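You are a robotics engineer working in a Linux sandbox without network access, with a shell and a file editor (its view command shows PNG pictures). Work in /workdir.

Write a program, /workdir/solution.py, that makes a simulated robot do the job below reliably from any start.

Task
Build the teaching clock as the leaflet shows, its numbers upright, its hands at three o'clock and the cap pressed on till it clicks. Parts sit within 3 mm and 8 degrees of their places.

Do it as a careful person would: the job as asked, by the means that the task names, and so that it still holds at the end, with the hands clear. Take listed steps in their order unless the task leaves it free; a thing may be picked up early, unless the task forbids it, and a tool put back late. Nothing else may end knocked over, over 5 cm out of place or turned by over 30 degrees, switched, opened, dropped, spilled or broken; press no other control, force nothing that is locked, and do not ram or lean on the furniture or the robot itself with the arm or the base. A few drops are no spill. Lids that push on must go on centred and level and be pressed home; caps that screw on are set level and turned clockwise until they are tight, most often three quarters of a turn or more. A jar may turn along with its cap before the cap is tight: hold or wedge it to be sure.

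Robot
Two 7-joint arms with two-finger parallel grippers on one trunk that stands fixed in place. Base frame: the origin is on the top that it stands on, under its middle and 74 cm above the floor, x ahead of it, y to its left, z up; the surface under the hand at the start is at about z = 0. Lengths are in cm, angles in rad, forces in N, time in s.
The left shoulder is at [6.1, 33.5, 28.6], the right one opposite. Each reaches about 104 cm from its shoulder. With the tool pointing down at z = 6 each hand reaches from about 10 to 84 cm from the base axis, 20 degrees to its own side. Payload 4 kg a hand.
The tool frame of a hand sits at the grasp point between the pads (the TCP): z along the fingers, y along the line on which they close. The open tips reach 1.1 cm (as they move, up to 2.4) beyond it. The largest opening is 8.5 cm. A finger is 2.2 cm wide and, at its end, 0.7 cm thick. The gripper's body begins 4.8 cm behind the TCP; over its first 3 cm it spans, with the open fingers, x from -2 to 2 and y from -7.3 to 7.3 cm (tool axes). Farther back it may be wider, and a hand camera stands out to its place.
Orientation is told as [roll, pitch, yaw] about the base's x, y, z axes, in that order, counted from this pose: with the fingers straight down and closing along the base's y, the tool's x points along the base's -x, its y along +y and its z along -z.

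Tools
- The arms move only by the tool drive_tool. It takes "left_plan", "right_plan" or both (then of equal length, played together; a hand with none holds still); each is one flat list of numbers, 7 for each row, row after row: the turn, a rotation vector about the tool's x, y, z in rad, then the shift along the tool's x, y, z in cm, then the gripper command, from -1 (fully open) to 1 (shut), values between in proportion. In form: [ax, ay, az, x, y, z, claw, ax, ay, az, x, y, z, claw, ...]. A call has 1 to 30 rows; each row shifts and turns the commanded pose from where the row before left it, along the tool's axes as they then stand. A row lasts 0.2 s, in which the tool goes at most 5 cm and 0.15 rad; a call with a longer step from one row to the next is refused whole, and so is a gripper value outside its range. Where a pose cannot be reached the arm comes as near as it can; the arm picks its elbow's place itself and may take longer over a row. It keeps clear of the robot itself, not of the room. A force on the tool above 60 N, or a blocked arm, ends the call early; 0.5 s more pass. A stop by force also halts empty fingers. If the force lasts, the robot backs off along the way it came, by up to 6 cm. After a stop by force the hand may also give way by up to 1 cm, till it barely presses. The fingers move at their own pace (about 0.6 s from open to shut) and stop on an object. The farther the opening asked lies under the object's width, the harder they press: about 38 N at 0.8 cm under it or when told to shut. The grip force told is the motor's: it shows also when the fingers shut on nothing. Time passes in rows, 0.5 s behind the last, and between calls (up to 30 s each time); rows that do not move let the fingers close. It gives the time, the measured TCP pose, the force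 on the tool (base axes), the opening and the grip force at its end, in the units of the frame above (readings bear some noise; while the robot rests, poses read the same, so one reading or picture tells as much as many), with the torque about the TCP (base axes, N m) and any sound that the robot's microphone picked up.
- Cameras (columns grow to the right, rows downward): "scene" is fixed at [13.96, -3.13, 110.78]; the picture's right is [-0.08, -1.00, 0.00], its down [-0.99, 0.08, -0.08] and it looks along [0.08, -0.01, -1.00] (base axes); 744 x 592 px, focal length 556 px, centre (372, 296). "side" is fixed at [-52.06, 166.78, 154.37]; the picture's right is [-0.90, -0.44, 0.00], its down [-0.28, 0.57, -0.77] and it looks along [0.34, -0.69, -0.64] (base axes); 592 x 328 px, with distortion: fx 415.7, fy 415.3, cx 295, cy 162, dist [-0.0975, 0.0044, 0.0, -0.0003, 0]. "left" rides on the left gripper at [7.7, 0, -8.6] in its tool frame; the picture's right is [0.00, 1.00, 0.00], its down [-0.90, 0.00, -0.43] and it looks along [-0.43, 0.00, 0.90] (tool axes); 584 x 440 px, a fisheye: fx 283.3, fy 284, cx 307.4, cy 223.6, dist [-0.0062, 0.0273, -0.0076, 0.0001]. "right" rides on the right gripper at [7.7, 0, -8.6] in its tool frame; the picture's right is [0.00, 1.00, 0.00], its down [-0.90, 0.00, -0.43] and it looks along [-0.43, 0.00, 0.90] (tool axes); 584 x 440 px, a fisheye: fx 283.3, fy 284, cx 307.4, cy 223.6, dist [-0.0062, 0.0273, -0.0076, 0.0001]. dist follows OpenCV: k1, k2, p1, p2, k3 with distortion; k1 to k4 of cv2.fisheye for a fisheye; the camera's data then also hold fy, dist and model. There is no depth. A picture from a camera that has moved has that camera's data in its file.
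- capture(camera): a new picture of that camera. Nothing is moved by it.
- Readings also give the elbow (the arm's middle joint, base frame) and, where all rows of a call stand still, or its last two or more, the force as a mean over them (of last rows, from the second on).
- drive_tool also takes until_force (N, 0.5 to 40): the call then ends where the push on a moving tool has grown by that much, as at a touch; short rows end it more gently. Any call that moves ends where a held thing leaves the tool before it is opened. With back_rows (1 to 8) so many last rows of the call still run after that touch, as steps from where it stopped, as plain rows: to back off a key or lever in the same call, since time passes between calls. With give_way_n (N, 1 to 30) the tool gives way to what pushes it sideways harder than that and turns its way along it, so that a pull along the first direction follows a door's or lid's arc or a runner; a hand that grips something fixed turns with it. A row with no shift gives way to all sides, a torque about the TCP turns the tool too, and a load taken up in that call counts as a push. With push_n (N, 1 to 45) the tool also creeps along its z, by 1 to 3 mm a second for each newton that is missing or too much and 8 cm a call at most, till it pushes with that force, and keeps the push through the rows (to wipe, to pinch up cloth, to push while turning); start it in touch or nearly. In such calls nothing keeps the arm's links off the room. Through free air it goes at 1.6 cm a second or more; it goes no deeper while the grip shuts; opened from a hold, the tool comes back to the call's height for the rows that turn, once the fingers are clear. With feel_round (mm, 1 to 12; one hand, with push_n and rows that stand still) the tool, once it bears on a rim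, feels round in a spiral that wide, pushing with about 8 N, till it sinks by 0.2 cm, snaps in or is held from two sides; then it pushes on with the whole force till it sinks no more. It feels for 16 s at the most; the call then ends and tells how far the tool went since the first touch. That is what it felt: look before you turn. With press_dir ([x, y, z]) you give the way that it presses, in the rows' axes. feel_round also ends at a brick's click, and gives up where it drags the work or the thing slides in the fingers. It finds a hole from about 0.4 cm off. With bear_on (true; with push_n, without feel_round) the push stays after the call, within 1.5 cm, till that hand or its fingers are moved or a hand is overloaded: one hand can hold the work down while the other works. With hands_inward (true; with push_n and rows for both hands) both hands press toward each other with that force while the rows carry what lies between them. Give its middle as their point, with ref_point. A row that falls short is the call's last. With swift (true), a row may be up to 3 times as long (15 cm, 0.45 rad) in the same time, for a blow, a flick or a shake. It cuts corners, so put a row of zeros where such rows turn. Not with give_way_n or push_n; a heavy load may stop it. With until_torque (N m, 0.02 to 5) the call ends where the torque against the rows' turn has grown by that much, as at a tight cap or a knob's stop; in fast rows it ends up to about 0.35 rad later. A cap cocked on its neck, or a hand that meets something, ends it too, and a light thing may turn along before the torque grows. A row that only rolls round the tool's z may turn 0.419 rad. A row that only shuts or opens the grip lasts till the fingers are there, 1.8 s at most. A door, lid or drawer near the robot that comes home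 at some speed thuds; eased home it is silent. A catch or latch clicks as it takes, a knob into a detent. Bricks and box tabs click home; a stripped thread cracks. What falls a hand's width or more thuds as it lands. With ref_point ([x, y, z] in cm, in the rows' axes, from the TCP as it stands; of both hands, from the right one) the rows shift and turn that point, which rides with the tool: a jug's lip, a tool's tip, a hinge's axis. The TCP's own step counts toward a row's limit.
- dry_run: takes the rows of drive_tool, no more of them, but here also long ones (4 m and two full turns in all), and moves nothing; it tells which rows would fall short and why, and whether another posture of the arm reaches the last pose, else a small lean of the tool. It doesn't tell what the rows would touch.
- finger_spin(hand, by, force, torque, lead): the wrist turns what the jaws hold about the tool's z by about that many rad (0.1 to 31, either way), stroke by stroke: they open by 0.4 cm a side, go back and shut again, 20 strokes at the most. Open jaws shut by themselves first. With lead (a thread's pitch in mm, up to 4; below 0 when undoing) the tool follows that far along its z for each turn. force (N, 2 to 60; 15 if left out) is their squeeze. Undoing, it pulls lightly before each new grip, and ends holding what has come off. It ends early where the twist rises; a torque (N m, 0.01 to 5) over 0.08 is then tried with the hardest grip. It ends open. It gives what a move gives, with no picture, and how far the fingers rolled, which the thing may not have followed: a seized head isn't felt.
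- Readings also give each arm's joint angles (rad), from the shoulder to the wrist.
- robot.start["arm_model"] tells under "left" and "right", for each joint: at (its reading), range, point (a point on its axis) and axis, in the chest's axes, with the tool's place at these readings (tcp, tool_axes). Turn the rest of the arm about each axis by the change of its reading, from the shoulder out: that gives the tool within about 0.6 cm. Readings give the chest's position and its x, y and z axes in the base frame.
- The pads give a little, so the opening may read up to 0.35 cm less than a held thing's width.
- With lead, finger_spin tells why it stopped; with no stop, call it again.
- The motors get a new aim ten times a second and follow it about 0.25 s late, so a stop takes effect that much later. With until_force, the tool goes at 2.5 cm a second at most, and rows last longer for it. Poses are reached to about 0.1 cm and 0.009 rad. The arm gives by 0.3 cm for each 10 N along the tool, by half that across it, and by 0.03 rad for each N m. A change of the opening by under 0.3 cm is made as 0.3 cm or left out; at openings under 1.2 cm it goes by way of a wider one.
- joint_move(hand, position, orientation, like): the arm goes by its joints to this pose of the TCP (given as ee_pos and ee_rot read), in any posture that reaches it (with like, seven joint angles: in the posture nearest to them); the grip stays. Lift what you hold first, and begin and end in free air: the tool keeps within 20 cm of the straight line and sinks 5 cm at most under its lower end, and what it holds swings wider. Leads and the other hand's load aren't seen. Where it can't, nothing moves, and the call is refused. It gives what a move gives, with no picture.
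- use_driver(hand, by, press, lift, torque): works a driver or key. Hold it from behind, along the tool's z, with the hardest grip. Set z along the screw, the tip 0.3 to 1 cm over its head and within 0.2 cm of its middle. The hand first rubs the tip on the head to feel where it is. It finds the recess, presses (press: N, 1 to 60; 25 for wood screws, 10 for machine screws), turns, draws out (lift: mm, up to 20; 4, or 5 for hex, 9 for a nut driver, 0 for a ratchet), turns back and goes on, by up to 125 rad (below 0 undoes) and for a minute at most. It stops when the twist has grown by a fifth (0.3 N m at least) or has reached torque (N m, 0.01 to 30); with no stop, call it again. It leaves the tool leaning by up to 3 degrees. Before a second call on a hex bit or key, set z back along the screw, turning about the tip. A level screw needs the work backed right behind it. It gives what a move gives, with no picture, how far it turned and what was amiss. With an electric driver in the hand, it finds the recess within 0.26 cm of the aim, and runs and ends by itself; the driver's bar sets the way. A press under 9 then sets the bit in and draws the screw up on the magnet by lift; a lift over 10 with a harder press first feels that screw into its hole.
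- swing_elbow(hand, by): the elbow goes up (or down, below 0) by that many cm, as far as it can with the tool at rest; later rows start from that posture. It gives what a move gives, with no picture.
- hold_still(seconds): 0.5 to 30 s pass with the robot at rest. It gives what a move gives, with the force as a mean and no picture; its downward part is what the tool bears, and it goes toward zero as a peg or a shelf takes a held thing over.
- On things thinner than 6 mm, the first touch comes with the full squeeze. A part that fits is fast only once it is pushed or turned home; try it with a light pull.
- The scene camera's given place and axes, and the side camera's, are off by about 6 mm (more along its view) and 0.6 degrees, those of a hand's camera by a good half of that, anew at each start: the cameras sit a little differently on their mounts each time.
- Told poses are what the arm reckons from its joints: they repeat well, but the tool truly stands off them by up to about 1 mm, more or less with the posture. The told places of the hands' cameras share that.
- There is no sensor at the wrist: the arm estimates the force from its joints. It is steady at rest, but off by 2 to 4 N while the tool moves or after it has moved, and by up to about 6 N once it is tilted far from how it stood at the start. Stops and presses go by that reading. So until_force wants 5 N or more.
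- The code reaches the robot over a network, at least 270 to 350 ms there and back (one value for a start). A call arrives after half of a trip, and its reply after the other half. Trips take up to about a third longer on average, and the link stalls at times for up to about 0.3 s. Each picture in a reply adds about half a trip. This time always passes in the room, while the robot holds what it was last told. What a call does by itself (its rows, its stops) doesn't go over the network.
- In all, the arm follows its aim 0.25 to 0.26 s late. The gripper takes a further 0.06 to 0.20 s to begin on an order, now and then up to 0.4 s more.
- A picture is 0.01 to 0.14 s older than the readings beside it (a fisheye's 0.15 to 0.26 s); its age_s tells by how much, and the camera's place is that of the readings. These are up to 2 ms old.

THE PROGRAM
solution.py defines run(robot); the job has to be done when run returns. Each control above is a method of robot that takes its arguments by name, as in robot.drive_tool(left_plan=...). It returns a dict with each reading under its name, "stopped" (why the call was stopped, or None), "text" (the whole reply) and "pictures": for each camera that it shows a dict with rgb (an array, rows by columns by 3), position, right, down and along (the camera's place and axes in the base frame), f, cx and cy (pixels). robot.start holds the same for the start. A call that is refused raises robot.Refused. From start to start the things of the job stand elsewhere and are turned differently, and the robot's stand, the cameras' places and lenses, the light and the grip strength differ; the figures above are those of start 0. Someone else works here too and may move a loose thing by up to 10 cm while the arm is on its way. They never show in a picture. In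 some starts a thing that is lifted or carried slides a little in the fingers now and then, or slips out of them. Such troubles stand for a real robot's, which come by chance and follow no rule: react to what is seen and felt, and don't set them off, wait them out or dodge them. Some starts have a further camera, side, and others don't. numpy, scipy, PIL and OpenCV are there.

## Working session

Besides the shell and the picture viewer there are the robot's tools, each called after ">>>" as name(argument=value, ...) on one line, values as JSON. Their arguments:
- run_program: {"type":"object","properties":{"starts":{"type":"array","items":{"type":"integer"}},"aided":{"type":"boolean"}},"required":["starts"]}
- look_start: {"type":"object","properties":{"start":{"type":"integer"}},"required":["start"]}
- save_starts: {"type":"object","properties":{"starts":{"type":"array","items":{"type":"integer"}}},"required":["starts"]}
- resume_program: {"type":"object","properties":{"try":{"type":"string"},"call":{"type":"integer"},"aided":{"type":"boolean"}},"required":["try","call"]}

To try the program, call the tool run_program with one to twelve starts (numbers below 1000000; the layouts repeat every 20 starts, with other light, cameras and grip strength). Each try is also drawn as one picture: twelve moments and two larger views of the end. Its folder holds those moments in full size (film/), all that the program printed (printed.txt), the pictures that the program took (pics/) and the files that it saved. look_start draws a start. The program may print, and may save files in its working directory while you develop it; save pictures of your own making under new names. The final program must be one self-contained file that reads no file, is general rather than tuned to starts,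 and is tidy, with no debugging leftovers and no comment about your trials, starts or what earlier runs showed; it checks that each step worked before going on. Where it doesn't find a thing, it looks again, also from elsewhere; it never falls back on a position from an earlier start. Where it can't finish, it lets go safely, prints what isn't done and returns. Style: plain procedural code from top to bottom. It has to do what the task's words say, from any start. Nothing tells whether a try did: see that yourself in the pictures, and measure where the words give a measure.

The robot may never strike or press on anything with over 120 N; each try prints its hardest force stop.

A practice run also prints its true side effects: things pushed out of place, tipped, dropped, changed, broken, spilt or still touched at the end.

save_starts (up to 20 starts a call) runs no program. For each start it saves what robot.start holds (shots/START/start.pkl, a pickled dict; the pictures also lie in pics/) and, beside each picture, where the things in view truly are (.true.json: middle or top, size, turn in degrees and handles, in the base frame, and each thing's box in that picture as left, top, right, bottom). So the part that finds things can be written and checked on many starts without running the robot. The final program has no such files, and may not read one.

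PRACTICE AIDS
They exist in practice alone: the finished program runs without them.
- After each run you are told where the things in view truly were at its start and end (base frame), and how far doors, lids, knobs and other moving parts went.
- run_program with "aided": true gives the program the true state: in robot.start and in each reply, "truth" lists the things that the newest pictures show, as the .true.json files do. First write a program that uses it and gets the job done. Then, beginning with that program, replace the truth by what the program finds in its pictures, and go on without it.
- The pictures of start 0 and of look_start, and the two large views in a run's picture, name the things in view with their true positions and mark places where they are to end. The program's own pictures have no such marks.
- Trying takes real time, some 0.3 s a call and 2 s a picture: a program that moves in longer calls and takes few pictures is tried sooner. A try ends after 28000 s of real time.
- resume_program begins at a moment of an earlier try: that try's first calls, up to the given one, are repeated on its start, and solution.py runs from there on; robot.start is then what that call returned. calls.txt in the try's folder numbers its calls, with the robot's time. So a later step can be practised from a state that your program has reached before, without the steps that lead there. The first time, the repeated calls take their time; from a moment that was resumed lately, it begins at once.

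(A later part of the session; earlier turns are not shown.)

```bash
cd /workdir/dev; ls -la; cat build.sh; cat s1_kit.py
```

```text
total 3320
drwxr-xr-x 2 agent agent    4096 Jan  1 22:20 .
drwxr-xr-x 7 agent agent    4096 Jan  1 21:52 ..
-rw-r--r-- 1 agent agent    1925 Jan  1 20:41 base.py
-rw-r--r-- 1 agent agent    1759 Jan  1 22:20 bias.py
-rwxr-xr-x 1 agent agent     228 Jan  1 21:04 build.sh
-rw-r--r-- 1 agent agent    3350 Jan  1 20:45 calib0.py
-rw-r--r-- 1 agent agent    1051 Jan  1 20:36 cam.py
-rw-r--r-- 1 agent agent    1518 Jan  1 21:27 data.py
-rw-r--r-- 1 agent agent     302 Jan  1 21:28 ed.py
-rw-r--r-- 1 agent agent    2742 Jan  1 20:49 glyph.py
-rw-r--r-- 1 agent agent    1202 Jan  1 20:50 glyph2.py
-rw-r--r-- 1 agent agent     634 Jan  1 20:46 gt.py
-rw-r--r-- 1 agent agent    4496 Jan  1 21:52 hooks.py
-rw-r--r-- 1 agent agent 3245498 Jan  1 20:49 ink.pk
-rw-r--r-- 1 agent agent     725 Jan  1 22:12 ins.py
-rw-r--r-- 1 agent agent    1102 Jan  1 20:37 kin.py
-rw-r--r-- 1 agent agent    1563 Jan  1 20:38 kin2.py
-rwxr-xr-x 1 agent agent     278 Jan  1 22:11 lg.sh
-rw-r--r-- 1 agent agent     535 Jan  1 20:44 mont.py
-rw-r--r-- 1 agent agent    1385 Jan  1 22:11 rp.py
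-rw-r--r-- 1 agent agent    7494 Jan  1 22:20 s1_kit.py
-rw-r--r-- 1 agent agent   19824 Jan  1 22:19 s2_vision.py
-rw-r--r-- 1 agent agent   13364 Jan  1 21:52 s3_arm.py
-rw-r--r-- 1 agent agent   12881 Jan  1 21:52 s4_job.py
-rw-r--r-- 1 agent agent     585 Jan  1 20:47 shapes.py
-rw-r--r-- 1 agent agent    1471 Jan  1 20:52 tv.py
#!/bin/sh
cd /workdir/dev
cat s1_kit.py s2_vision.py s3_arm.py s4_job.py > ../solution.py
[ "$1" = final ] || cat hooks.py $1 >> ../solution.py
python3 -m py_compile ../solution.py && wc -l ../solution.py; rm -rf ../__pycache__
"""Builds the teaching clock: twelve number blocks, hour hand, spacer ring, minute hand, cap.

Lengths are in cm, angles in rad, poses are 4 x 4 matrices in the base frame.
A part's frame lies in its underside: x to the right of its number (along a hand), z up.
The face's frame lies on the table under the pin: x toward three o'clock, y toward twelve.
"""
from collections import defaultdict

import cv2
import numpy as np
from numpy.linalg import inv, norm
from scipy.optimize import least_squares
from scipy.spatial.transform import Rotation


class Trouble(Exception):
    """A step could not be done."""


# ---------------------------------------------------------------- geometry

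def pose(at=(0, 0, 0), turn=(0, 0, 0)):
    T = np.eye(4)
    T[:3, :3] = Rotation.from_rotvec(turn).as_matrix()
    T[:3, 3] = at
    return T


def flat(x, y, z, yaw=0.0):
    return pose((x, y, z), (0, 0, yaw))


def carry(T, points):
    return points @ T[:3, :3].T + T[:3, 3]


def turn_of(T):
    return Rotation.from_matrix(T[:3, :3]).as_rotvec()


def yaw_of(T):
    return np.arctan2(T[1, 0], T[0, 0])


def tilt_of(T):
    return np.arccos(np.clip(T[2, 2], -1, 1))


def wrap(angle):
    return (angle + np.pi) % (2 * np.pi) - np.pi


def unit(v):
    return v / (norm(v, axis=-1, keepdims=True) + 1e-9)


def lifted(points, z):
    return np.concatenate([points, np.broadcast_to(z, points.shape[:-1])[..., None]], -1)


def polygon(sides, a, b, first=0.0):
    t = np.radians(first) + 2 * np.pi * np.arange(sides) / sides
    return np.stack([a * np.cos(t), b * np.sin(t)], 1)


def along(loops, spacing):
    """Evenly spaced points on closed loops, with the normals to the right of their way."""
    points, normals = [np.zeros((0, 2))], [np.zeros((0, 2))]
    for loop in loops:
        edges = np.roll(loop, -1, 0) - loop
        ends = np.cumsum(norm(edges, axis=1))
        s = np.arange(spacing / 2, ends[-1], spacing)
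        k = np.searchsorted(ends, s)
        points.append(loop[k] + edges[k] - unit(edges[k]) * (ends[k] - s)[:, None])
        normals.append(unit(edges[k])[:, ::-1] * [1, -1])
    return np.vstack(points), np.vstack(normals)


# ---------------------------------------------------------------- the kit

FACE_RADIUS, FACE_TOP, DIAL_RADIUS, PIN_TOP = 14.0, 2.0, 7.8, 5.8
POCKET_RING, POCKET_FLOOR, TRAY_FLOOR, BEVEL = 10.6, 1.0, 0.4, 0.1

# Outlines of the printed figures in 0.1 mm, the ink on the left; a slash begins a hole.
FIGURES = {
    "0": "-2,72 -26,65 -39,50 -46,25 -47,-12 -44,-34 -31,-58 -15,-69 5,-71 26,-65 41,-47 48,-19 "
         "49,17 45,41 36,58 20,70 / 0,50 15,44 21,15 19,-30 14,-43 2,-48 -11,-44 -18,-24 -17,30 -11,44",
    "1": "-7,70 -42,48 -42,27 -8,47 -8,-48 -44,-48 -44,-69 52,-69 52,-48 20,-48 20,70",
    "2": "-32,64 -46,46 -47,33 -23,31 -12,46 1,49 13,43 16,29 8,14 -40,-30 -50,-49 -50,-69 47,-69 "
         "47,-46 -17,-46 -6,-31 15,-14 39,12 45,28 41,52 28,65 8,72 -12,72",
    "3": "-6,72 -21,69 -35,61 -47,36 -23,34 -14,48 0,52 15,47 20,35 17,21 8,14 -13,12 -13,-9 8,-11 "
         "22,-24 21,-39 13,-48 1,-50 -15,-47 -25,-32 -50,-35 -41,-56 -28,-66 -11,-71 13,-71 36,-62 "
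         "48,-44 49,-27 43,-12 24,2 41,17 46,40 40,56 29,66 15,71",
    "4": "5,70 -53,-20 -53,-41 10,-41 10,-69 36,-69 36,-41 55,-41 55,-20 36,-20 36,70 "
         "/ 10,38 10,-20 -29,-20",
    "5": "-41,70 -45,-8 -22,-8 -7,1 7,0 17,-9 21,-26 16,-41 2,-48 -12,-46 -24,-32 -50,-35 -46,-50 "
         "-36,-62 -19,-70 10,-71 35,-58 46,-42 49,-24 41,6 22,21 7,24 -19,17 -16,49 40,49 40,70",
    "6": "-4,72 -27,62 -39,44 -47,15 -48,-20 -42,-41 -29,-60 -13,-69 5,-71 26,-65 39,-54 46,-41 49,-17 "
         "41,6 25,19 3,21 -19,10 -16,35 -5,47 9,48 21,36 45,40 40,54 28,66 13,71 "
         "/ -2,0 11,-3 20,-17 19,-36 5,-48 -10,-44 -17,-28 -16,-10",
    "7": "-47,70 -47,48 19,48 -7,5 -22,-30 -28,-69 0,-69 7,-23 20,8 46,48 46,70",
    "8": "0,72 -19,69 -33,62 -43,49 -46,36 -42,19 -27,3 -46,-13 -49,-40 -35,-62 -10,-71 14,-70 34,-62 "
         "48,-39 45,-13 26,3 41,18 45,36 40,54 24,68 / -9,-7 6,-7 17,-15 19,-36 10,-49 -10,-49 "
         "-20,-38 -20,-19 / -8,52 7,52 16,41 15,23 5,14 -8,14 -17,24 -17,42",
    "9": "3,72 -18,69 -31,63 -43,50 -49,30 -45,4 -32,-14 -15,-21 0,-20 20,-10 14,-39 1,-48 -12,-46 "
         "-21,-34 -45,-38 -35,-60 -10,-71 9,-70 30,-57 42,-38 48,-12 47,18 39,48 22,67 "
         "/ -7,49 9,47 18,33 19,19 11,4 0,0 -12,3 -21,20 -18,38",
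}


def printed(number, size):
    text = str(number)
    return [(np.array([p.split(",") for p in loop.split()], float)
             + [110.5 * (i - (len(text) - 1) / 2), 1.5]) * [0.0102, 0.01] * size
            for i, figure in enumerate(text) for loop in FIGURES[figure].split("/")]


def block(number, outline, turns, grips, hue, saturation, size=1.0, ink=1, spare=()):
    """turns: the outline's symmetry; grips, spare: closing directions in degrees; ink: white 1, black -1."""
    hour = number * np.pi / 6
    return dict(name=f"block {number}", outline=np.array(outline, float), height=2.4, turns=turns,
                grips=grips, spare=spare, hue=hue, saturation=saturation, marks=printed(number, size), ink=ink,
                seat=flat(POCKET_RING * np.sin(hour), POCKET_RING * np.cos(hour), POCKET_FLOOR),
                mouth=FACE_TOP, round=False, shoulder=BEVEL, bore=[], grip_height=0.85)


def pin_part(name, outline, height, seat, hue, saturation):
    is_round, bore = np.ptp(norm(outline, axis=1)) < 0.01, [polygon(24, 0.47, 0.47)]
    return dict(name=name, outline=outline, height=height, turns=1, hue=hue, saturation=saturation,
                grips=range(0, 180, 15) if is_round else (90,), spare=(), ink=0, seat=seat, mouth=PIN_TOP,
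                marks=bore, bore=bore, round=is_round, shoulder=BEVEL, grip_height=0.12)


def hand_outline(length):
    side = np.vstack([[(length - 1.2, 0.6)], polygon(36, 1.8, 1.8, 5)[2:16], [(-3.1, 0.87)]])
    return np.vstack([[(length, 0)], side, side[::-1] * [1, -1]])


BLOCKS = [
    block(1, [(-1.45, -1.45), (1.45, -1.45), (1.45, 1.45), (-1.45, 1.45)], 4, (0, 90), 3, 0.4),
    block(2, polygon(14, 2.0, 1.32), 2, (90,), 120, 0.36, spare=(0,)),
    block(3, polygon(3, 2.3, 2.3, 90), 3, (30, 90, 150), 49, 0.5, size=0.8, ink=-1),
    block(4, polygon(4, 1.7, 2.15), 2, (38.3, 141.7), 277, 0.18, size=0.85),
    block(5, polygon(5, 1.98, 1.98, 90), 5, (18, 54, 90, 126, 162), 26, 0.5),
    block(6, [(-2, -1.3), (2, -1.3), (1.1, 1.3), (-1.1, 1.3)], 1, (90,), 218, 0.25, spare=(0,)),
    block(7, [(-1.1, -1.85), (1.1, -1.85), (1.1, 1.85), (-1.1, 1.85)], 2, (0, 90), 330, 0.1, ink=-1),
    block(8, polygon(8, 1.87, 1.87, 22.5), 8, (0, 45, 90, 135), 185, 0.35),
    block(9, polygon(16, 2.1, 2.7)[:9] - [0, 1.2], 1, (90,), 3, 0.35, spare=(0,)),
    block(10, [(-2.1, -1.2), (1.1, -1.2), (2.1, 1.2), (-1.1, 1.2)], 2, (90, 157.4), 122, 0.36, size=0.85),
    block(11, polygon(6, 1.98, 1.98), 6, (30, 90, 150), 26, 0.5, size=0.85),
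    block(12, polygon(16, 1.75, 1.75), 16, np.arange(11.25, 180, 22.5), 218, 0.25, size=0.85),
]
HOUR = pin_part("hour hand", hand_outline(5.8), 1.0, flat(0, 0, FACE_TOP), 3, 0.35)
RING = pin_part("spacer ring", polygon(36, 1.6, 1.6), 0.8, flat(0, 0, FACE_TOP + 1.0), None, 0)
MINUTE = pin_part("minute hand", hand_outline(8.4), 1.0, flat(0, 0, FACE_TOP + 1.8, np.pi / 2), 218, 0.25)
CAP = pin_part("cap", polygon(36, 1.3, 1.3), 1.6, flat(0, 0, FACE_TOP + 2.8), 49, 0.5)
CAP.update(marks=[], shoulder=0.45, grip_height=0.4)
KIT = BLOCKS + [HOUR, RING, MINUTE, CAP]  # in the leaflet's order
```

```bash
cd /workdir/dev; cat s2_vision.py
```

```text
# ---------------------------------------------------------------- pictures

def make_view(picture, mount=np.eye(4), gains=1.0):
    """A picture with its camera's pose; mount corrects that pose and gains the colour cast."""
    told = np.eye(4)
    told[:3, :3] = Rotation.from_matrix(
        np.array([picture["right"], picture["down"], picture["along"]]).T).as_matrix()
    told[:3, 3] = picture["position"]
    raw = cv2.GaussianBlur(np.asarray(picture["rgb"], np.float32) / 255, (0, 0), 0.7)
    burnt = np.clip((raw.min(2, keepdims=True) - 0.85) / 0.15, 0, 1)
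    return dict(image=(raw * (burnt + (1 - burnt) * gains)).astype(np.float32), told=told, T=told @ mount,
                focal=np.array([picture["f"], picture.get("fy", picture["f"])]),
                centre=np.array([picture["cx"], picture["cy"]]), dist=picture.get("dist", [0, 0]),
                fisheye=picture.get("model") == "fisheye", free=np.ones(raw.shape[:2], np.float32))


def project(view, points, T=None):
    local = carry(inv(view["T"] if T is None else T), points)
    radius = norm(local[..., :2], axis=-1) + 1e-9
    angle = np.arctan2(radius, local[..., 2])
    r = np.minimum(angle, 1.6) if view["fisheye"] else np.tan(np.minimum(angle, 1.0))
    terms = view["dist"][:4 if view["fisheye"] else 2]
    r = r * (1 + sum(k * r ** (2 * i + 2) for i, k in enumerate(terms)))
    return view["centre"] + view["focal"] * local[..., :2] * (r / radius)[..., None]


def sample(image, pixels):
    pixels = pixels.astype(np.float32)
    return cv2.remap(image, pixels[..., 0], pixels[..., 1], cv2.INTER_LINEAR)


def plan_view(view, T, half, scale):
    """The plane z = 0 of T seen from above: its grid (rows y, columns x), colours and unhidden cells."""
    ticks = np.arange(-round(half * scale), round(half * scale) + 1) / scale
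    grid = np.stack(np.meshgrid(ticks, ticks), -1)
    pixels = project(view, carry(T, lifted(grid, 0.0)))
    return grid, sample(view["image"], pixels), sample(view["free"], pixels)


def likeness(part, colours):
    """From 0 to 1: how well these colours match the part's paint."""
    hue, saturation, value = np.moveaxis(cv2.cvtColor(colours, cv2.COLOR_RGB2HSV), -1, 0)
    if part["hue"] is None:
        return np.clip((0.62 - value) / 0.2, 0, 1) * np.clip((0.42 - saturation) / 0.12, 0, 1)
    width = 13 if 20 < part["hue"] < 60 else 17 if part["hue"] < 20 else 32
    off = np.degrees(wrap(np.radians(hue - part["hue"]))) / width
    return (np.exp(-off ** 4) * np.clip(saturation / part["saturation"] * 4 - 3, 0, 1)
            * np.clip(value / 0.1, 0, 1))


def edge_field(colours):
    """Edge directions as complex numbers of twice the angle, near 1 in size at any clear edge."""
    tones = np.sqrt(colours + 0.02)
    tones = tones + 1.5 * (tones - tones.mean(2, keepdims=True))
    slope = cv2.Sobel(tones, -1, 1, 0) + 1j * cv2.Sobel(tones, -1, 0, 1)
    return (slope ** 2).sum(2) / ((np.abs(slope) ** 2).sum(2) + 0.03)


def match_outline(field, scale, cells, points, normals, yaws):
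    """Scores an outline at the cells (column, row) for each yaw; gives the best score and yaw per cell."""
    pad = int(norm(points, axis=1).max() * scale) + 2
    field = np.pad(field, pad).astype(np.complex64)
    width = field.shape[1]
    origins = (cells + pad) @ [1, width]
    scores = []
    for yaw in yaws:
        spin = np.exp(1j * yaw)
        offsets = np.round(points @ [1, 1j] * spin * scale)
        expected = np.conj((normals @ [1, 1j] * spin) ** 2).astype(np.complex64)
        found = field.ravel()[origins[:, None] + (offsets.real + offsets.imag * width).astype(int)]
        scores.append((found * expected).real.mean(1))
    return np.max(scores, 0), yaws[np.argmax(scores, 0)]


def cross_sections(view, points, tangents, outward, reach):
    """Colours across model edges in half pixels. Gives pixels, picture normals, offsets and colours."""
    pixels = project(view, points)
    normals = unit(project(view, points + 0.02 * tangents) - pixels)[:, ::-1] * [1, -1]
    normals *= np.sign(((project(view, points + 0.02 * outward) - pixels) * normals).sum(1))[:, None]
    steps = int(2 * reach) + 5
    offsets = np.arange(-steps, steps + 1) / 2
    spots = pixels[:, None] + normals[:, None] * offsets[:, None]
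    free = sample(view["free"], spots)[:, steps - 4:steps + 5].min(1) > 0.5
    return pixels, normals, offsets, sample(view["image"], spots), free


def contrast(colours):
    """The strength of the change of colour along each cross section."""
    return norm(np.gradient(colours + 1.5 * (colours - colours.mean(2, keepdims=True)), axis=1), axis=2)


def peaks(response, offsets, reach):
    """The offset and height of each row's best peak within reach, nearer ones preferred."""
    left, middle, right = response[:, :-2], response[:, 1:-1], response[:, 2:]
    s = offsets[1:-1]
    merit = middle * (middle >= left) * (middle > right) * (abs(s) <= reach) * np.exp(-(s / reach) ** 2)
    rows, k = np.arange(len(merit)), merit.argmax(1)
    a, b, c = left[rows, k], middle[rows, k], right[rows, k]
    return s[k] + np.clip((a - c) / (a - 2 * b + c - 1e-9), -1, 1) / 4, b * (merit[rows, k] > 0)


def edge_errors(view, edges, T, camera=None):
    """Weighted distances in pixels between model points at pose T and the edges found for them."""
    shift = project(view, carry(T, edges["points"]), camera) - edges["pixels"]
    return (shift * edges["normals"]).sum(1) * edges["weights"]


def pixels_per_cm(view, point):
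    return view["focal"][0] / norm(point - view["T"][:3, 3])


# ---------------------------------------------------------------- seeing the face

def search_face(view, centre, half):
    """The face's rough pose and its score, from its two rims and then its pockets."""
    scale = 4
    grid, colours, _ = plan_view(view, flat(*centre, FACE_TOP), half + FACE_RADIUS, scale)
    value = cv2.blur(colours.min(2), (7 * scale, 7 * scale))
    cells = np.argwhere((abs(grid).max(2) <= half) & (value > 0.25))[:, ::-1]
    if not len(cells):
        return None, 0.0
    field = edge_field(colours)
    rims = along([polygon(90, r, r) for r in (DIAL_RADIUS, FACE_RADIUS)], 1.0)
    scores, _ = match_outline(field, scale, cells, *rims, np.zeros(1))
    best = cells[scores.argmax()]
    pockets = along([b["outline"] * 1.03 + b["seat"][:2, 3] for b in BLOCKS], 0.4)
    near = cells[abs(cells - best).max(1) <= 2]
    fits, yaws = match_outline(field, scale, near, *pockets, np.radians(np.arange(0, 360, 1.0)))
    x, y = grid[best[1], best[0]] + centre
    return flat(x, y, 0, yaws[fits.argmax()]), scores.max()


def face_edges(view, face, reach):
    """Finds the dial's rim and ticks and the face's outer rim within reach (cm) of their expected places."""
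    rim, minutes, hours = polygon(120, 1, 1, 1.5), polygon(60, 1, 1), polygon(12, 1, 1)
    ticks = np.vstack([hours * 6.8, hours * 7.1, hours * 7.4] + [minutes * 7.3, minutes * 7.45] * (reach < 0.3))
    outer = rim[rim @ carry(inv(face), view["T"][:3, 3])[:2] < FACE_RADIUS]
    points = np.vstack([lifted(rim * DIAL_RADIUS, FACE_TOP), lifted(ticks, FACE_TOP),
                        lifted(outer * (FACE_RADIUS - BEVEL / 2), FACE_TOP - BEVEL / 2)])
    kind = np.repeat([0, 1, 2], [len(rim), len(ticks), len(outer)])
    across = lifted(np.vstack([rim, unit(ticks)[:, ::-1] * [-1, 1], outer]), 0.0) @ face[:3, :3].T
    reach = max(reach * pixels_per_cm(view, face[:3, 3]), 1.5)
    pixels, normals, offsets, colours, free = cross_sections(
        view, carry(face, points), np.cross(across, face[:3, 2]), across, reach)
    light = colours.mean(2)
    pale = colours[..., 2] - 0.5 * colours[..., 0]
    blueness = colours[..., 2] / (colours[..., 0] + 0.01)
    white_to_wood = np.clip(np.roll(blueness, 4, 1) - np.roll(blueness, -4, 1), 0, 0.1) * 10
    white_to_wood *= np.minimum(np.roll(blueness, 4, 1) > 0.7, np.roll(light, -4, 1) > 0.4 * light)
    sides = np.minimum(np.roll(light, 4, 1), np.roll(light, -4, 1)) + 0.01
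    response = np.choose(kind[:, None], [-np.gradient(pale, axis=1) / (light + 0.05) * white_to_wood * 3,
                                         (1 - light / sides) * (blueness > 0.7) * (sides > 0.15),
                                         contrast(colours) / (light + 0.3)])
    offset, height = peaks(response, offsets, reach)
    weights = np.clip(height / 0.12, 0, 1) * (height > 0.04) * np.where(kind == 2, 0.6, 1.0)
    return dict(points=points[free], normals=normals[free], weights=weights[free],
                pixels=(pixels + normals * offset[:, None])[free])


def fit_face(view, face, play=0.1):
    """Fits the face's pose to its edges; play is the doubt about that pose, in cm.

    Gives the pose, or None if too few edges agree with it, and the edges that do.
    """
    start, x = face, np.zeros(6)
    stiffness = 0.3 / (play * np.array([5, 5, 1, 0.04, 0.04, 0.05]))
    for reach in (min(0.1 + 4 * play, 1.0), 0.4, 0.25, 0.15):
        edges = face_edges(view, face, reach)
        x = least_squares(lambda x: np.r_[edge_errors(view, edges, start @ pose(x[:3], x[3:])), x * stiffness],
                          x, loss="cauchy", f_scale=0.3 + reach * 2, x_scale=[1, 1, 1, 0.1, 0.1, 0.1]).x
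        face = start @ pose(x[:3], x[3:])
    close = abs(edge_errors(view, edges, face)) < 0.7 * edges["weights"]
    agreed = close.sum() >= max(20, 0.35 * len(close))
    return face if agreed else None, {key: value[close] for key, value in edges.items()}


def calibrate(views, face):
    """The camera's offset on its mount and the face's pose, from several views of the dial."""
    seen = [(view, fit_face(view, face, play=0.5)[1]) for view in views]
    seen = [(view, edges) for view, edges in seen if len(edges["points"]) > 100]
    if len(seen) < 3:
        return None, face

    def errors(x):
        mount, moved = pose(x[:3], x[3:6]), face @ flat(*x[6:10])
        rows = [x[:3], x[3:6] * 50, x[8:9] * 5]
        for (view, edges), slack in zip(seen, x[10:].reshape(-1, 6)):
            rows += [edge_errors(view, edges, moved, view["told"] @ mount @ pose(slack[:3], slack[3:])),
                     slack[:3] * 10, slack[3:] * 250]
        return np.concatenate(rows)

    x = least_squares(errors, np.zeros(10 + 6 * len(seen)), x_scale="jac").x
    return pose(x[:3], x[3:6]), face @ flat(*x[6:10])


def white_gains(views, face):
    """Colour gains that make the dial's white neutral."""
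    spots = carry(face, lifted(np.stack([polygon(60, r, r) for r in (2.5, 3.5, 4.3, 6.3)]), FACE_TOP))
    colours = np.vstack([sample(v["image"], project(v, spots)).reshape(-1, 3) for v in views])
    white = colours[(colours.max(1) < 0.96) & (colours.min(1) > np.maximum(0.35, 0.65 * colours.max(1)))]
    if len(white) < 20:
        return 1.0
    tint = np.median(white / white.mean(1, keepdims=True), 0)
    return tint ** -0.7


# ---------------------------------------------------------------- seeing the parts

SILHOUETTE, CREASE, MARK = range(3)
CREASE_SLOPE = 0.0


def search_part(view, part, centre, half, floor, count=3):
    """Likely poses of an upright part that stands at the height floor, best first, with their scores."""
    scale = 8
    size = norm(part["outline"], axis=1).max()
    grid, colours, free = plan_view(view, flat(*centre, floor + part["height"]), half + size, scale)
    kernel = cv2.circle(np.zeros((19, 19), np.float32), (9, 9), 7, 1.0, 2)
    paint = np.minimum(cv2.filter2D(likeness(part, colours) * free, -1, kernel / kernel.sum()), 0.6)
    field = cv2.GaussianBlur((edge_field(colours) * free).astype(np.complex64).view(np.float32)
                             .reshape(*free.shape, 2), (0, 0), 0.6) @ [1, 1j]
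    if part["ink"]:  # glare can bleach the paint, but the number still shows as a knot of edges
        interest = (paint + 0.2) * (cv2.blur(abs(field), (13, 13)) - abs(cv2.blur(field.real, (13, 13))))
    else:
        interest = paint * (paint > 0.25) * cv2.blur(abs(field), (4 * scale, 4 * scale))
    interest *= abs(grid).max(2) <= half
    cells = np.argwhere(interest > max(np.sort(interest, None)[-5000:][0], 0))[:, ::-1]
    if not len(cells):
        return []
    yaws = np.linspace(0, 2 * np.pi, 1 if part["round"] else int(size * 28), endpoint=False)
    scores, yaws = match_outline(field, scale, cells, *along([part["outline"]] + part["marks"], size / 9), yaws)
    scores *= 0.7 + 0.5 * paint[cells[:, 1], cells[:, 0]]
    found = []
    while len(found) < count and scores.max() > 0.25:
        k = scores.argmax()
        found.append((flat(*(grid[cells[k, 1], cells[k, 0]] + centre), floor, yaws[k]), scores[k]))
        scores[norm(cells - cells[k], axis=1) < 1.5 * scale] = 0
    return found


def visible_edges(part, eye, spacing):
    """The edges that an eye sees, in the part's frame: rows of point, tangent, outward direction and kind."""
    top = part["height"]
    rim, out = along([part["outline"]], spacing)
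    rays = unit(eye - lifted(rim, top))
    facing = (rays[:, :2] * out).sum(1)
    side_seen, groups = facing > 0.2, []

    def add(points, tangents, outward, kind):
        groups.append(np.column_stack([points, np.broadcast_to(tangents, points.shape), outward,
                                       np.broadcast_to(kind, len(points))]))

    for z, up, bevel, marks in ((top, 1, part["shoulder"], part["marks"]), (0, -1, BEVEL, part["bore"])):
        end_seen = (eye[2] - z) * up > 0
        crease = side_seen & end_seen
        slope = np.where(crease, CREASE_SLOPE, np.arctan2(abs(facing), abs(rays[:, 2])))
        points = lifted(rim - out * bevel * (1 - np.cos(slope))[:, None], z - up * bevel * (1 - np.sin(slope)))
        shown = (side_seen != end_seen) | crease & (part["ink"] != 0)
        add(points[shown], lifted(out[:, ::-1] * [-1, 1], 0.0)[shown], lifted(out, up * 0.5)[shown],
            np.where(crease, CREASE, SILHOUETTE)[shown])
        if abs(rays[0, 2]) > 0.25 and end_seen:
            points, normals = along(marks, spacing * 0.67)
            add(lifted(points, z - up * BEVEL / 2 * (not part["ink"])), lifted(normals[:, ::-1] * [-1, 1], 0.0),
                lifted(normals, 0.0), MARK)
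    if abs(rays[0, 2]) < 0.8:
        bearings = np.angle((eye[:2] - part["outline"]) @ [1, 1j] / (eye[:2] @ [1, 1j]))
        heights = np.arange(BEVEL, top - part["shoulder"], spacing)
        for k, way in ((bearings.argmin(), 1), (bearings.argmax(), -1)):
            add(lifted(np.tile(part["outline"][k], (len(heights), 1)), heights), (0, 0, 1),
                np.tile(way * np.cross((0, 0, 1), rays[0]), (len(heights), 1)), SILHOUETTE)
    rows = np.vstack(groups)
    return rows[:, :3], rows[:, 3:6], rows[:, 6:9], rows[:, 9]


def part_edges(view, part, T, reach, sunk=0.0):
    """Finds the part's edges within reach (cm) of their expected places. Its lowest sunk cm are hidden."""
    points, tangents, outward, kind = visible_edges(part, carry(inv(T), view["T"][:3, 3]), 0.12)
    reach = max(reach * pixels_per_cm(view, T[:3, 3]), 1.5)
    pixels, normals, offsets, colours, free = cross_sections(
        view, carry(T, points), tangents @ T[:3, :3].T, outward @ T[:3, :3].T, reach)
    response, paint = contrast(colours), likeness(part, colours)
    inside, outside = np.roll(paint, 4, 1), np.roll(paint, -4, 1)
    response[kind == SILHOUETTE] *= (np.minimum(0.35 + 2 * inside, 1) * (1 - 0.7 * outside))[kind == SILHOUETTE]
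    inked = (kind == MARK) & (part["ink"] != 0)
    response[inked] = -2 * np.gradient(colours.min(2) if part["ink"] > 0 else -colours.max(2), axis=1)[inked]
    offset, height = peaks(response, offsets, reach)
    shown = free & (points[:, 2] >= sunk)
    weights = np.clip(height / 0.03 - 0.3, 0, 1) * np.where(inked | (kind == SILHOUETTE), 1.0, 0.5)
    return dict(points=points[shown], normals=normals[shown], weights=weights[shown], is_mark=kind[shown] == MARK,
                pixels=(pixels + normals * offset[:, None])[shown])


def fit_part(views, part, start, doubt, sunk=0.0):
    """Fits a part's pose to its edges in some views; doubt is that of start along and about the part's axes.

    Gives the pose and the shares of the outline and of the marks that were found there.
    """
    T, x = start, np.zeros(8)
    stiffness = 1.0 / np.r_[doubt, 0.3, 0.1]
    for reach in (0.4, 0.25, 0.15, 0.1):
        edges = [part_edges(view, part, T, reach, sunk) for view in views]
        weights, is_mark = (np.concatenate([found[key] for found in edges]) for key in ("weights", "is_mark"))
        if min(len(found["points"]) for found in edges) < 20:
            return start, 0.0, 0.0

        def errors(x):
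            moved, bloom = start @ pose(x[:3], x[3:6]), np.where(is_mark, x[6], x[7]) * weights
            return np.concatenate([edge_errors(view, found, moved) for view, found in zip(views, edges)]) + bloom

        for _ in range(3):
            now = errors(x)
            trust = 1 / np.sqrt(1 + (now / (0.1 + 4 * reach)) ** 2)
            slopes = np.stack([errors(x + step) - now for step in np.eye(8) * 1e-4], 1) / 1e-4
            x = x - np.linalg.lstsq(np.vstack([slopes * trust[:, None], np.diag(stiffness)]),
                                    np.r_[now * trust, x * stiffness], rcond=None)[0]
        T = start @ pose(x[:3], x[3:6])
    hit = (weights > 0.1) & (abs(errors(x)) < weights)
    shares = [hit[kind].mean() if kind.any() else 1.0 for kind in (~is_mark, is_mark)]
    return T, shares[0], shares[1]


def number_match(view, part, T):
    """Correlation of the block's top with its number as printed, whatever shadows lie on it."""
    scale = 30
    grid, colours, free = plan_view(view, T @ flat(0, 0, part["height"]), 1.1, scale)
    drawn, top = np.zeros((2, *grid.shape[:2]), np.float32)
    for canvas, loops in ((drawn, part["marks"]), (top, [part["outline"] * 0.8])):
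        corners = [np.round((loop - grid[0, 0]) * scale * 16).astype(np.int32) for loop in loops]
        cv2.fillPoly(canvas, corners, 1.0, shift=4)
    top *= free > 0.5
    if (drawn * top).sum() < 0.6 * drawn.sum():
        return 0.0
    drawn = cv2.GaussianBlur(drawn, (0, 0), max(1.0, scale / pixels_per_cm(view, T[:3, 3])))
    ink = np.log(colours.min(2) + 0.1) if part["ink"] > 0 else -np.log(colours.max(2) + 0.1)
    ink = cv2.morphologyEx(ink, cv2.MORPH_TOPHAT, cv2.getStructuringElement(cv2.MORPH_ELLIPSE, (17, 17)))
    strokes = [(image - cv2.GaussianBlur(image * top, (0, 0), 8) / (cv2.GaussianBlur(top, (0, 0), 8) + 1e-6))[top > 0]
               for image in (drawn, ink)]
    return float(unit(strokes[0]) @ unit(strokes[1]))


def top_colours(view, part, T):
    spots = carry(T, lifted(along([part["outline"] * 0.75], 0.1)[0], part["height"]))
    return sample(view["image"], project(view, spots)[None])


def measure_part(view, part, T):
    """Refines a rough pose of an upright part.

    Gives the pose, how sure it is of the part and its turn, and how sure of the outline alone, from 0 to 1.
    """
    doubt = (1, 1, 0.15, 0.003, 0.003, 0.001 if part["round"] else 0.3)
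    T, rim, _ = fit_part([view], part, T, doubt)
    colours = top_colours(view, part, T)
    if not part["ink"]:
        return T, min(rim + 0.1, likeness(part, colours).mean() + 0.4), rim
    hue, saturation, _ = cv2.cvtColor(np.median(colours, 1, keepdims=True), cv2.COLOR_RGB2HSV)[0, 0]
    if saturation > 0.25 and abs(wrap(np.radians(hue - part["hue"]))) > 0.55:
        return T, 0.0, 0.0
    turned = [T @ flat(0, 0, 0, 2 * np.pi * k / part["turns"]) for k in range(part["turns"])]
    turned.sort(key=lambda option: -number_match(view, part, option))
    fits = [fit_part([view], part, option, doubt) for option in turned[:2]]
    match, best, best_rim = max(((number_match(view, part, f[0]), f[0], f[1]) for f in fits), key=lambda f: f[0])
    return (best, min(best_rim + 0.3, match), best_rim) if match > 0.75 else (T, 0.0, rim)
```

```bash
cd /workdir/dev; cat s3_arm.py
```

```text
# ---------------------------------------------------------------- the arms

FULL_GAP, PAD_HALF_WIDTH, TRAVEL_HEIGHT = 8.5, 1.1, 14.0
CAMERA = np.array([7.7, 0.0, -8.6])
DOWN = pose(turn=(0, np.pi, 0))
SWIVELS = np.radians([40, 30, 50, 20, 60, 10])


def tool_pose(at, yaw, pitch):
    """Fingers down, then leaning by pitch about their closing line, the wrist away from the camera."""
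    return flat(*at, yaw) @ pose(turn=(0, pitch, 0)) @ DOWN


def raised(T, by):
    return flat(0, 0, by) @ T


def between(start, goal, share):
    T = start @ pose(turn=turn_of(inv(start) @ goal) * share)
    T[:3, 3] += (goal[:3, 3] - start[:3, 3]) * share
    return T


def tip_reach(gap):
    """How far the finger tips stand beyond the TCP; they swing on an arc."""
    return np.sqrt(5.715 ** 2 - (gap / 2 - 0.49) ** 2) - 3.2


def gripper_boxes(gap):
    """Low and high corners of boxes around pads, linkage, body and camera, in the tool frame."""
    half, tip = gap / 2, tip_reach(gap)
    finger = np.array([[(-1.1, half, tip - 1.9), (1.1, half + 0.8, tip)],
                       [(-1.1, half, tip - 3.9), (1.1, half + 1.2, tip - 1.9)],
                       [(-2.0, min(half, 1.2), -7.8), (2.0, half + 3.1, tip - 3.9)]])
    rest = [[(-3.2, -4.3, -9), (3.2, 4.3, -5.5)], [(-4.6, -4.6, -32), (4.6, 4.6, -9)], [(4, -2.5, -12), (10, 2.5, -7)]]
    return np.vstack([finger, np.sort(finger * [1, -1, 1], 1), rest])


def clearance(T, gap, spheres):
    """The least distance from the gripper at pose T to spheres (x, y, z, radius)."""
    boxes = gripper_boxes(gap)
    local = carry(inv(T), spheres[:, :3])[:, None]
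    outside = np.maximum(np.maximum(boxes[:, 0] - local, local - boxes[:, 1]), 0)
    return (norm(outside, axis=2).min(1) - spheres[:, 3]).min()


def make_arm(start, name):
    """Reads an arm's build from its model by turning every joint back to zero."""
    told, chest = start["arm_model"][name], np.array(start["chest axes"]).T
    points = np.array(told["point"] + [told["tcp"]]) @ chest.T + start["chest position"]
    axes, tool = np.array(told["axis"]) @ chest.T, chest @ np.array(told["tool_axes"]).T
    for j, angle in enumerate(told["at"]):
        back = Rotation.from_rotvec(-angle * unit(axes[j])).as_matrix()
        points[j + 1:] = (points[j + 1:] - points[j]) @ back.T + points[j]
        axes[j + 1:] = axes[j + 1:] @ back.T
        tool = back @ tool
    return dict(name=name, side=np.sign(points[0, 1]), shoulder=np.r_[points[0, :2], points[1, 2]],
                lengths=np.diff(points[[1, 3, 5, 7], 2]), tool=tool, limits=np.array(told["range"]),
                signs=np.where(abs(axes[:, 2]) > 0.5, np.sign(axes[:, 2]), 1),
                aim=None, gap=FULL_GAP, mount=np.eye(4), gains=1.0, parked=False)


def zyz_angles(R):
    return np.stack([np.arctan2(R[:, 1, 2], R[:, 0, 2]), np.arccos(np.clip(R[:, 2, 2], -1, 1)),
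                     np.arctan2(R[:, 2, 1], -R[:, 2, 0])], 1)


def postures(arm, T):
    """Joint angles for a tool pose, one row for each outward swivel of the elbow."""
    upper, fore, hand = arm["lengths"]
    span = T[:3, 3] - hand * T[:3, 2] - arm["shoulder"]
    length, ahead = norm(span), unit(span)
    up = unit(np.array([0, 0, 1]) - ahead * ahead[2])
    out = np.outer(np.cos(SWIVELS), up) + np.outer(np.sin(SWIVELS), np.cross(up, ahead)) * arm["side"]
    cosine = np.clip((upper ** 2 + length ** 2 - fore ** 2) / (2 * upper * length), -0.9999, 0.9999)
    u = cosine * ahead + np.sqrt(1 - cosine ** 2) * out
    f = unit(span - upper * u)
    hinge = unit(np.cross(u, f))
    wrist = np.stack([np.cross(hinge, f), hinge, f], 1) @ T[:3, :3] @ arm["tool"].T
    return arm["signs"] * np.column_stack([zyz_angles(np.stack([np.cross(hinge, u), hinge, u], 2)),
                                           np.arccos((u * f).sum(1)), zyz_angles(wrist)])


def best_posture(arm, path):
    """The swivel that takes the arm along these poses best, and its leeway to the joint limits."""
    joints = np.array([postures(arm, T) for T in path])
    room = np.minimum(joints - arm["limits"][:, 0], arm["limits"][:, 1] - joints) * [1, 1, 1, 4, 1, 2, 1]
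    leeway = np.minimum(room.min((0, 2)), 0.35)
    leeway[abs(np.diff(joints, axis=0)).max((0, 2), initial=0) > 2.5] = -1
    swivel = np.argmax(leeway - 0.02 * np.arange(len(SWIVELS)))
    return swivel, leeway[swivel]


def reading(job, arm, key):
    return np.array(job["reply"][f"{arm['name']}_{key}"], float)


def twist(job, arm, T, swivel):
    """How far the last joint has to roll to get to this pose."""
    return abs(postures(arm, T)[swivel, 6] - reading(job, arm, "joint angles")[6])


def tcp(job, arm):
    turn = Rotation.from_euler("xyz", reading(job, arm, "ee_rot")).as_rotvec()
    return pose(reading(job, arm, "ee_pos"), turn) @ DOWN


def aim_of(job, arm):
    """The commanded pose, from which the next rows count."""
    return tcp(job, arm) if arm["aim"] is None else arm["aim"]


def rows_along(start, path, gap, step):
    rows = []
    for goal in path:
        turn, shift = turn_of(inv(start) @ goal), goal[:3, 3] - start[:3, 3]
        count = int(max(norm(shift), norm(turn) * 30) / step) + 1
        rows += [[*turn / count, *shift / count @ between(start, goal, k / count)[:3, :3], 1 - 2 * gap / FULL_GAP]
                 for k in range(count)]
        start = goal
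    return np.array(rows)


def arrived(job, arm, goal):
    off = inv(goal) @ tcp(job, arm)
    good = not job["reply"]["stopped"] and norm(off[:3, 3]) < 0.5 and norm(turn_of(off)) < 0.04
    arm["aim"], arm["parked"] = goal if good else None, False
    return good


def drive(job, arm, path, step=4.0, **options):
    """Moves the tool along straight lines, step cm a row. Tells whether it got to the last pose."""
    rows = rows_along(aim_of(job, arm), path, arm["gap"], step)
    for first in range(0, len(rows), 30):
        plan = {f"{arm['name']}_plan": rows[first:first + 30].ravel().tolist()}
        job["reply"] = job["robot"].drive_tool(**plan, **options)
        if job["reply"]["stopped"]:
            break
    return arrived(job, arm, path[-1])


def in_reach(job, arm, path):
    rows = rows_along(aim_of(job, arm), path, arm["gap"], 12.0)
    return "fall short" not in job["robot"].dry_run(**{f"{arm['name']}_plan": rows.ravel().tolist()})["text"]


def set_gap(job, arm, gap):
    """Opens or shuts the fingers and gives the opening that they come to."""
    arm["gap"] = min(gap, FULL_GAP)
    drive(job, arm, [aim_of(job, arm)])
    return float(reading(job, arm, "finger_gap"))


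def rise(job, arm, height):
    here = aim_of(job, arm)
    if here[2, 3] < height - 0.5:
        drive(job, arm, [raised(here, height - here[2, 3])])


def travel(job, arm, goal, swivel):
    """Goes up, across by the joints and down to a pose in free air. Tells whether it got there."""
    rise(job, arm, TRAVEL_HEIGHT)
    above = raised(goal, max(TRAVEL_HEIGHT - goal[2, 3], 0))
    joints = np.clip(postures(arm, above)[swivel], *arm["limits"].T)
    try:
        job["reply"] = job["robot"].joint_move(
            hand=arm["name"], position=above[:3, 3].tolist(), like=joints.tolist(),
            orientation=Rotation.from_matrix((above @ DOWN)[:3, :3]).as_euler("xyz").tolist())
    except job["robot"].Refused:
        return False
    settled = above[2, 3] == goal[2, 3] and abs(reading(job, arm, "finger_gap") - arm["gap"]) < 0.3
    return arrived(job, arm, above) and (settled or drive(job, arm, [goal]))


def park(job, arm):
    if not arm["parked"]:
        spot = tool_pose((30, 50 * arm["side"], 20), 0.7 * arm["side"], 0.3)
        arm["parked"] = travel(job, arm, spot, 0)


def take_turn(job, arm):
    """Gets the other arm out of the way."""
    for other in job["arms"]:
        if other is not arm:
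            park(job, other)


def look(job, arm):
    """A view from a hand's camera, in which the gripper is marked as hiding what is behind it."""
    picture = job["robot"].capture(camera=arm["name"])["pictures"][arm["name"]]
    view = make_view(picture, arm["mount"], arm["gains"])
    edges = np.array([c for c in np.ndindex(5, 5, 5) if sum(i % 4 > 0 for i in c) < 2]) / 4
    covered = np.zeros((7, *view["free"].shape), np.uint8)
    for canvas, (low, high) in zip(covered, gripper_boxes(reading(job, arm, "finger_gap"))):
        pixels = project(view, carry(tcp(job, arm), low - 0.03 + edges * (high - low + 0.06)))
        cv2.fillConvexPoly(canvas, cv2.convexHull(np.round(pixels).astype(np.int32)), 1)
    dark = cv2.dilate(np.uint8((view["image"].max(2) < 0.3) & (np.ptp(view["image"], axis=2) < 0.08)), None, iterations=2)
    rows, columns = np.indices(dark.shape)
    beyond_lens = np.hypot(columns - view["centre"][0], rows - view["centre"][1]) > 1.05 * view["focal"][0]
    view["free"][covered[[0, 1, 3, 4]].any(0) | covered.any(0) & (dark > 0) | beyond_lens] = 0
    return view


# ---------------------------------------------------------------- choosing a grip

def spheres_at(points, radius):
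    points = np.reshape(points, (-1, 3))
    return np.column_stack([points, np.full(len(points), radius)])


def surroundings(job, arm):
    """The robot's posts, the parked arm, the leaflet and the wall behind it, as spheres with a margin."""
    posts = [(*other["shoulder"][:2], z) for other in job["arms"] for z in range(0, 34, 3)]
    mast = [(-2, 0, z) for z in range(0, 45, 3)]
    parked = np.linspace((30, -50 * arm["side"], 22), (37, -56 * arm["side"], 48), 6)
    leaflet = [(y, 16 + 0.566 * z, z) for y in range(-22, 23, 2) for z in range(0, 28, 2)]
    wall = [(y, 33, z) for y in range(-60, 61, 4) for z in range(0, 44, 4)]
    behind = carry(job["backdrop"], np.array(leaflet + wall)) if "backdrop" in job else []
    return np.vstack([spheres_at(posts, 7.0), spheres_at(mast, 6.0), spheres_at(parked, 11.0), spheres_at(behind, 2.0)])


def things_around(job, without):
    """Points on the face, its pin and the other parts."""
    points = [carry(job["face"], lifted(polygon(150, FACE_RADIUS, FACE_RADIUS), FACE_TOP)),
              carry(job["face"], np.array([(x, y, z) for x, y in polygon(6, 0.4, 0.4) for z in (3, 4, 5, PIN_TOP)]))]
    for part in KIT:
        T = job["poses"].get(part["name"])
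        if T is not None and part is not without:
            rim = along([part["outline"], part["outline"] / 2], 0.4)[0]
            points += [carry(T, lifted(rim, part["height"]))]
    return spheres_at(np.vstack(points), 0.0)


def grip_on(part, angle, pitch):
    """The tool's pose in the part's frame for fingers that close along angle, and the part's width there."""
    closing = np.array([np.cos(angle), np.sin(angle)])
    spread = part["outline"] @ closing
    touched = [part["outline"][abs(spread - end) < 0.03].mean(0) for end in (spread.min(), spread.max())]
    width, offset = np.ptp(spread), 0.7 * np.sin(pitch)
    height = max(part["height"] - 1.15, 0.12) + (PAD_HALF_WIDTH - abs(offset)) * abs(np.sin(pitch))
    tips = tool_pose((*np.mean(touched, 0), height), angle - np.pi / 2, pitch)
    return tips @ pose((offset, 0, -tip_reach(width))), width


def carry_path(part, start, goal, things):
    """The part's poses from above start to above goal, just high enough to clear the things between."""
    line = np.linspace(start[:2, 3], goal[:2, 3], 40)
    near = norm(things[:, None, :2] - line, axis=2).min(1) < norm(part["outline"], axis=1).max() + 1.5
    height = max(things[near, 2].max(initial=0), start[2, 3] + 1.5, goal[2, 3], FACE_TOP + 0.7) + 0.8
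    return [between(raised(start, height - start[2, 3]), raised(goal, height - goal[2, 3]), share)
            for share in np.linspace(0, 1, 5)]


def plan_moves(job, part, start, goal):
    """The ways to take a part from start to goal in one grip, the best first."""
    things = things_around(job, part)
    path = [start] + carry_path(part, start, goal, things) + [goal]
    liked_pitch = 0.3 if part["height"] > 1.5 else 0.15
    plans = []
    for arm in job["arms"]:
        room = surroundings(job, arm)
        for degrees in np.add.outer([*part["grips"], *part["spare"]], (0, 180)).ravel():
            for pitch in np.arange(-0.3, liked_pitch + 0.65, 0.15):
                grip, width = grip_on(part, np.radians(degrees), pitch)
                tools = [T @ grip for T in path]
                swivel, leeway = best_posture(arm, tools)
                if leeway < 0.08:
                    continue
                free = min(clearance(T, width + 0.8, things) for T in (tools[0], tools[-1]))
                if free < 0.1 or min(clearance(T, width + 1.4, room) for T in tools) < 0:
                    continue
                cost = (3 * abs(pitch - liked_pitch) - 3 * leeway - 2 * min(free, 0.6) + 0.08 * twist(job, arm, tools[0], swivel)
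                        + 0.03 * norm(start[:3, 3] - arm["shoulder"]) + (pitch < -0.1) + (degrees % 180 in part["spare"]))
                side, pitch = (arm["name"], degrees), round(pitch, 2)
                cost += job["failures"][part["name"], side] + job["failures"][part["name"], side, pitch]
                plans.append(dict(arm=arm, grip=grip, width=width, swivel=swivel, goal=goal, cost=cost,
                                  opening=width + np.clip(2 * clearance(tools[0], width, things) - 1, 0.8, 1.4),
                                  side=side, pitch=pitch))
    return sorted(plans, key=lambda plan: plan["cost"])
```

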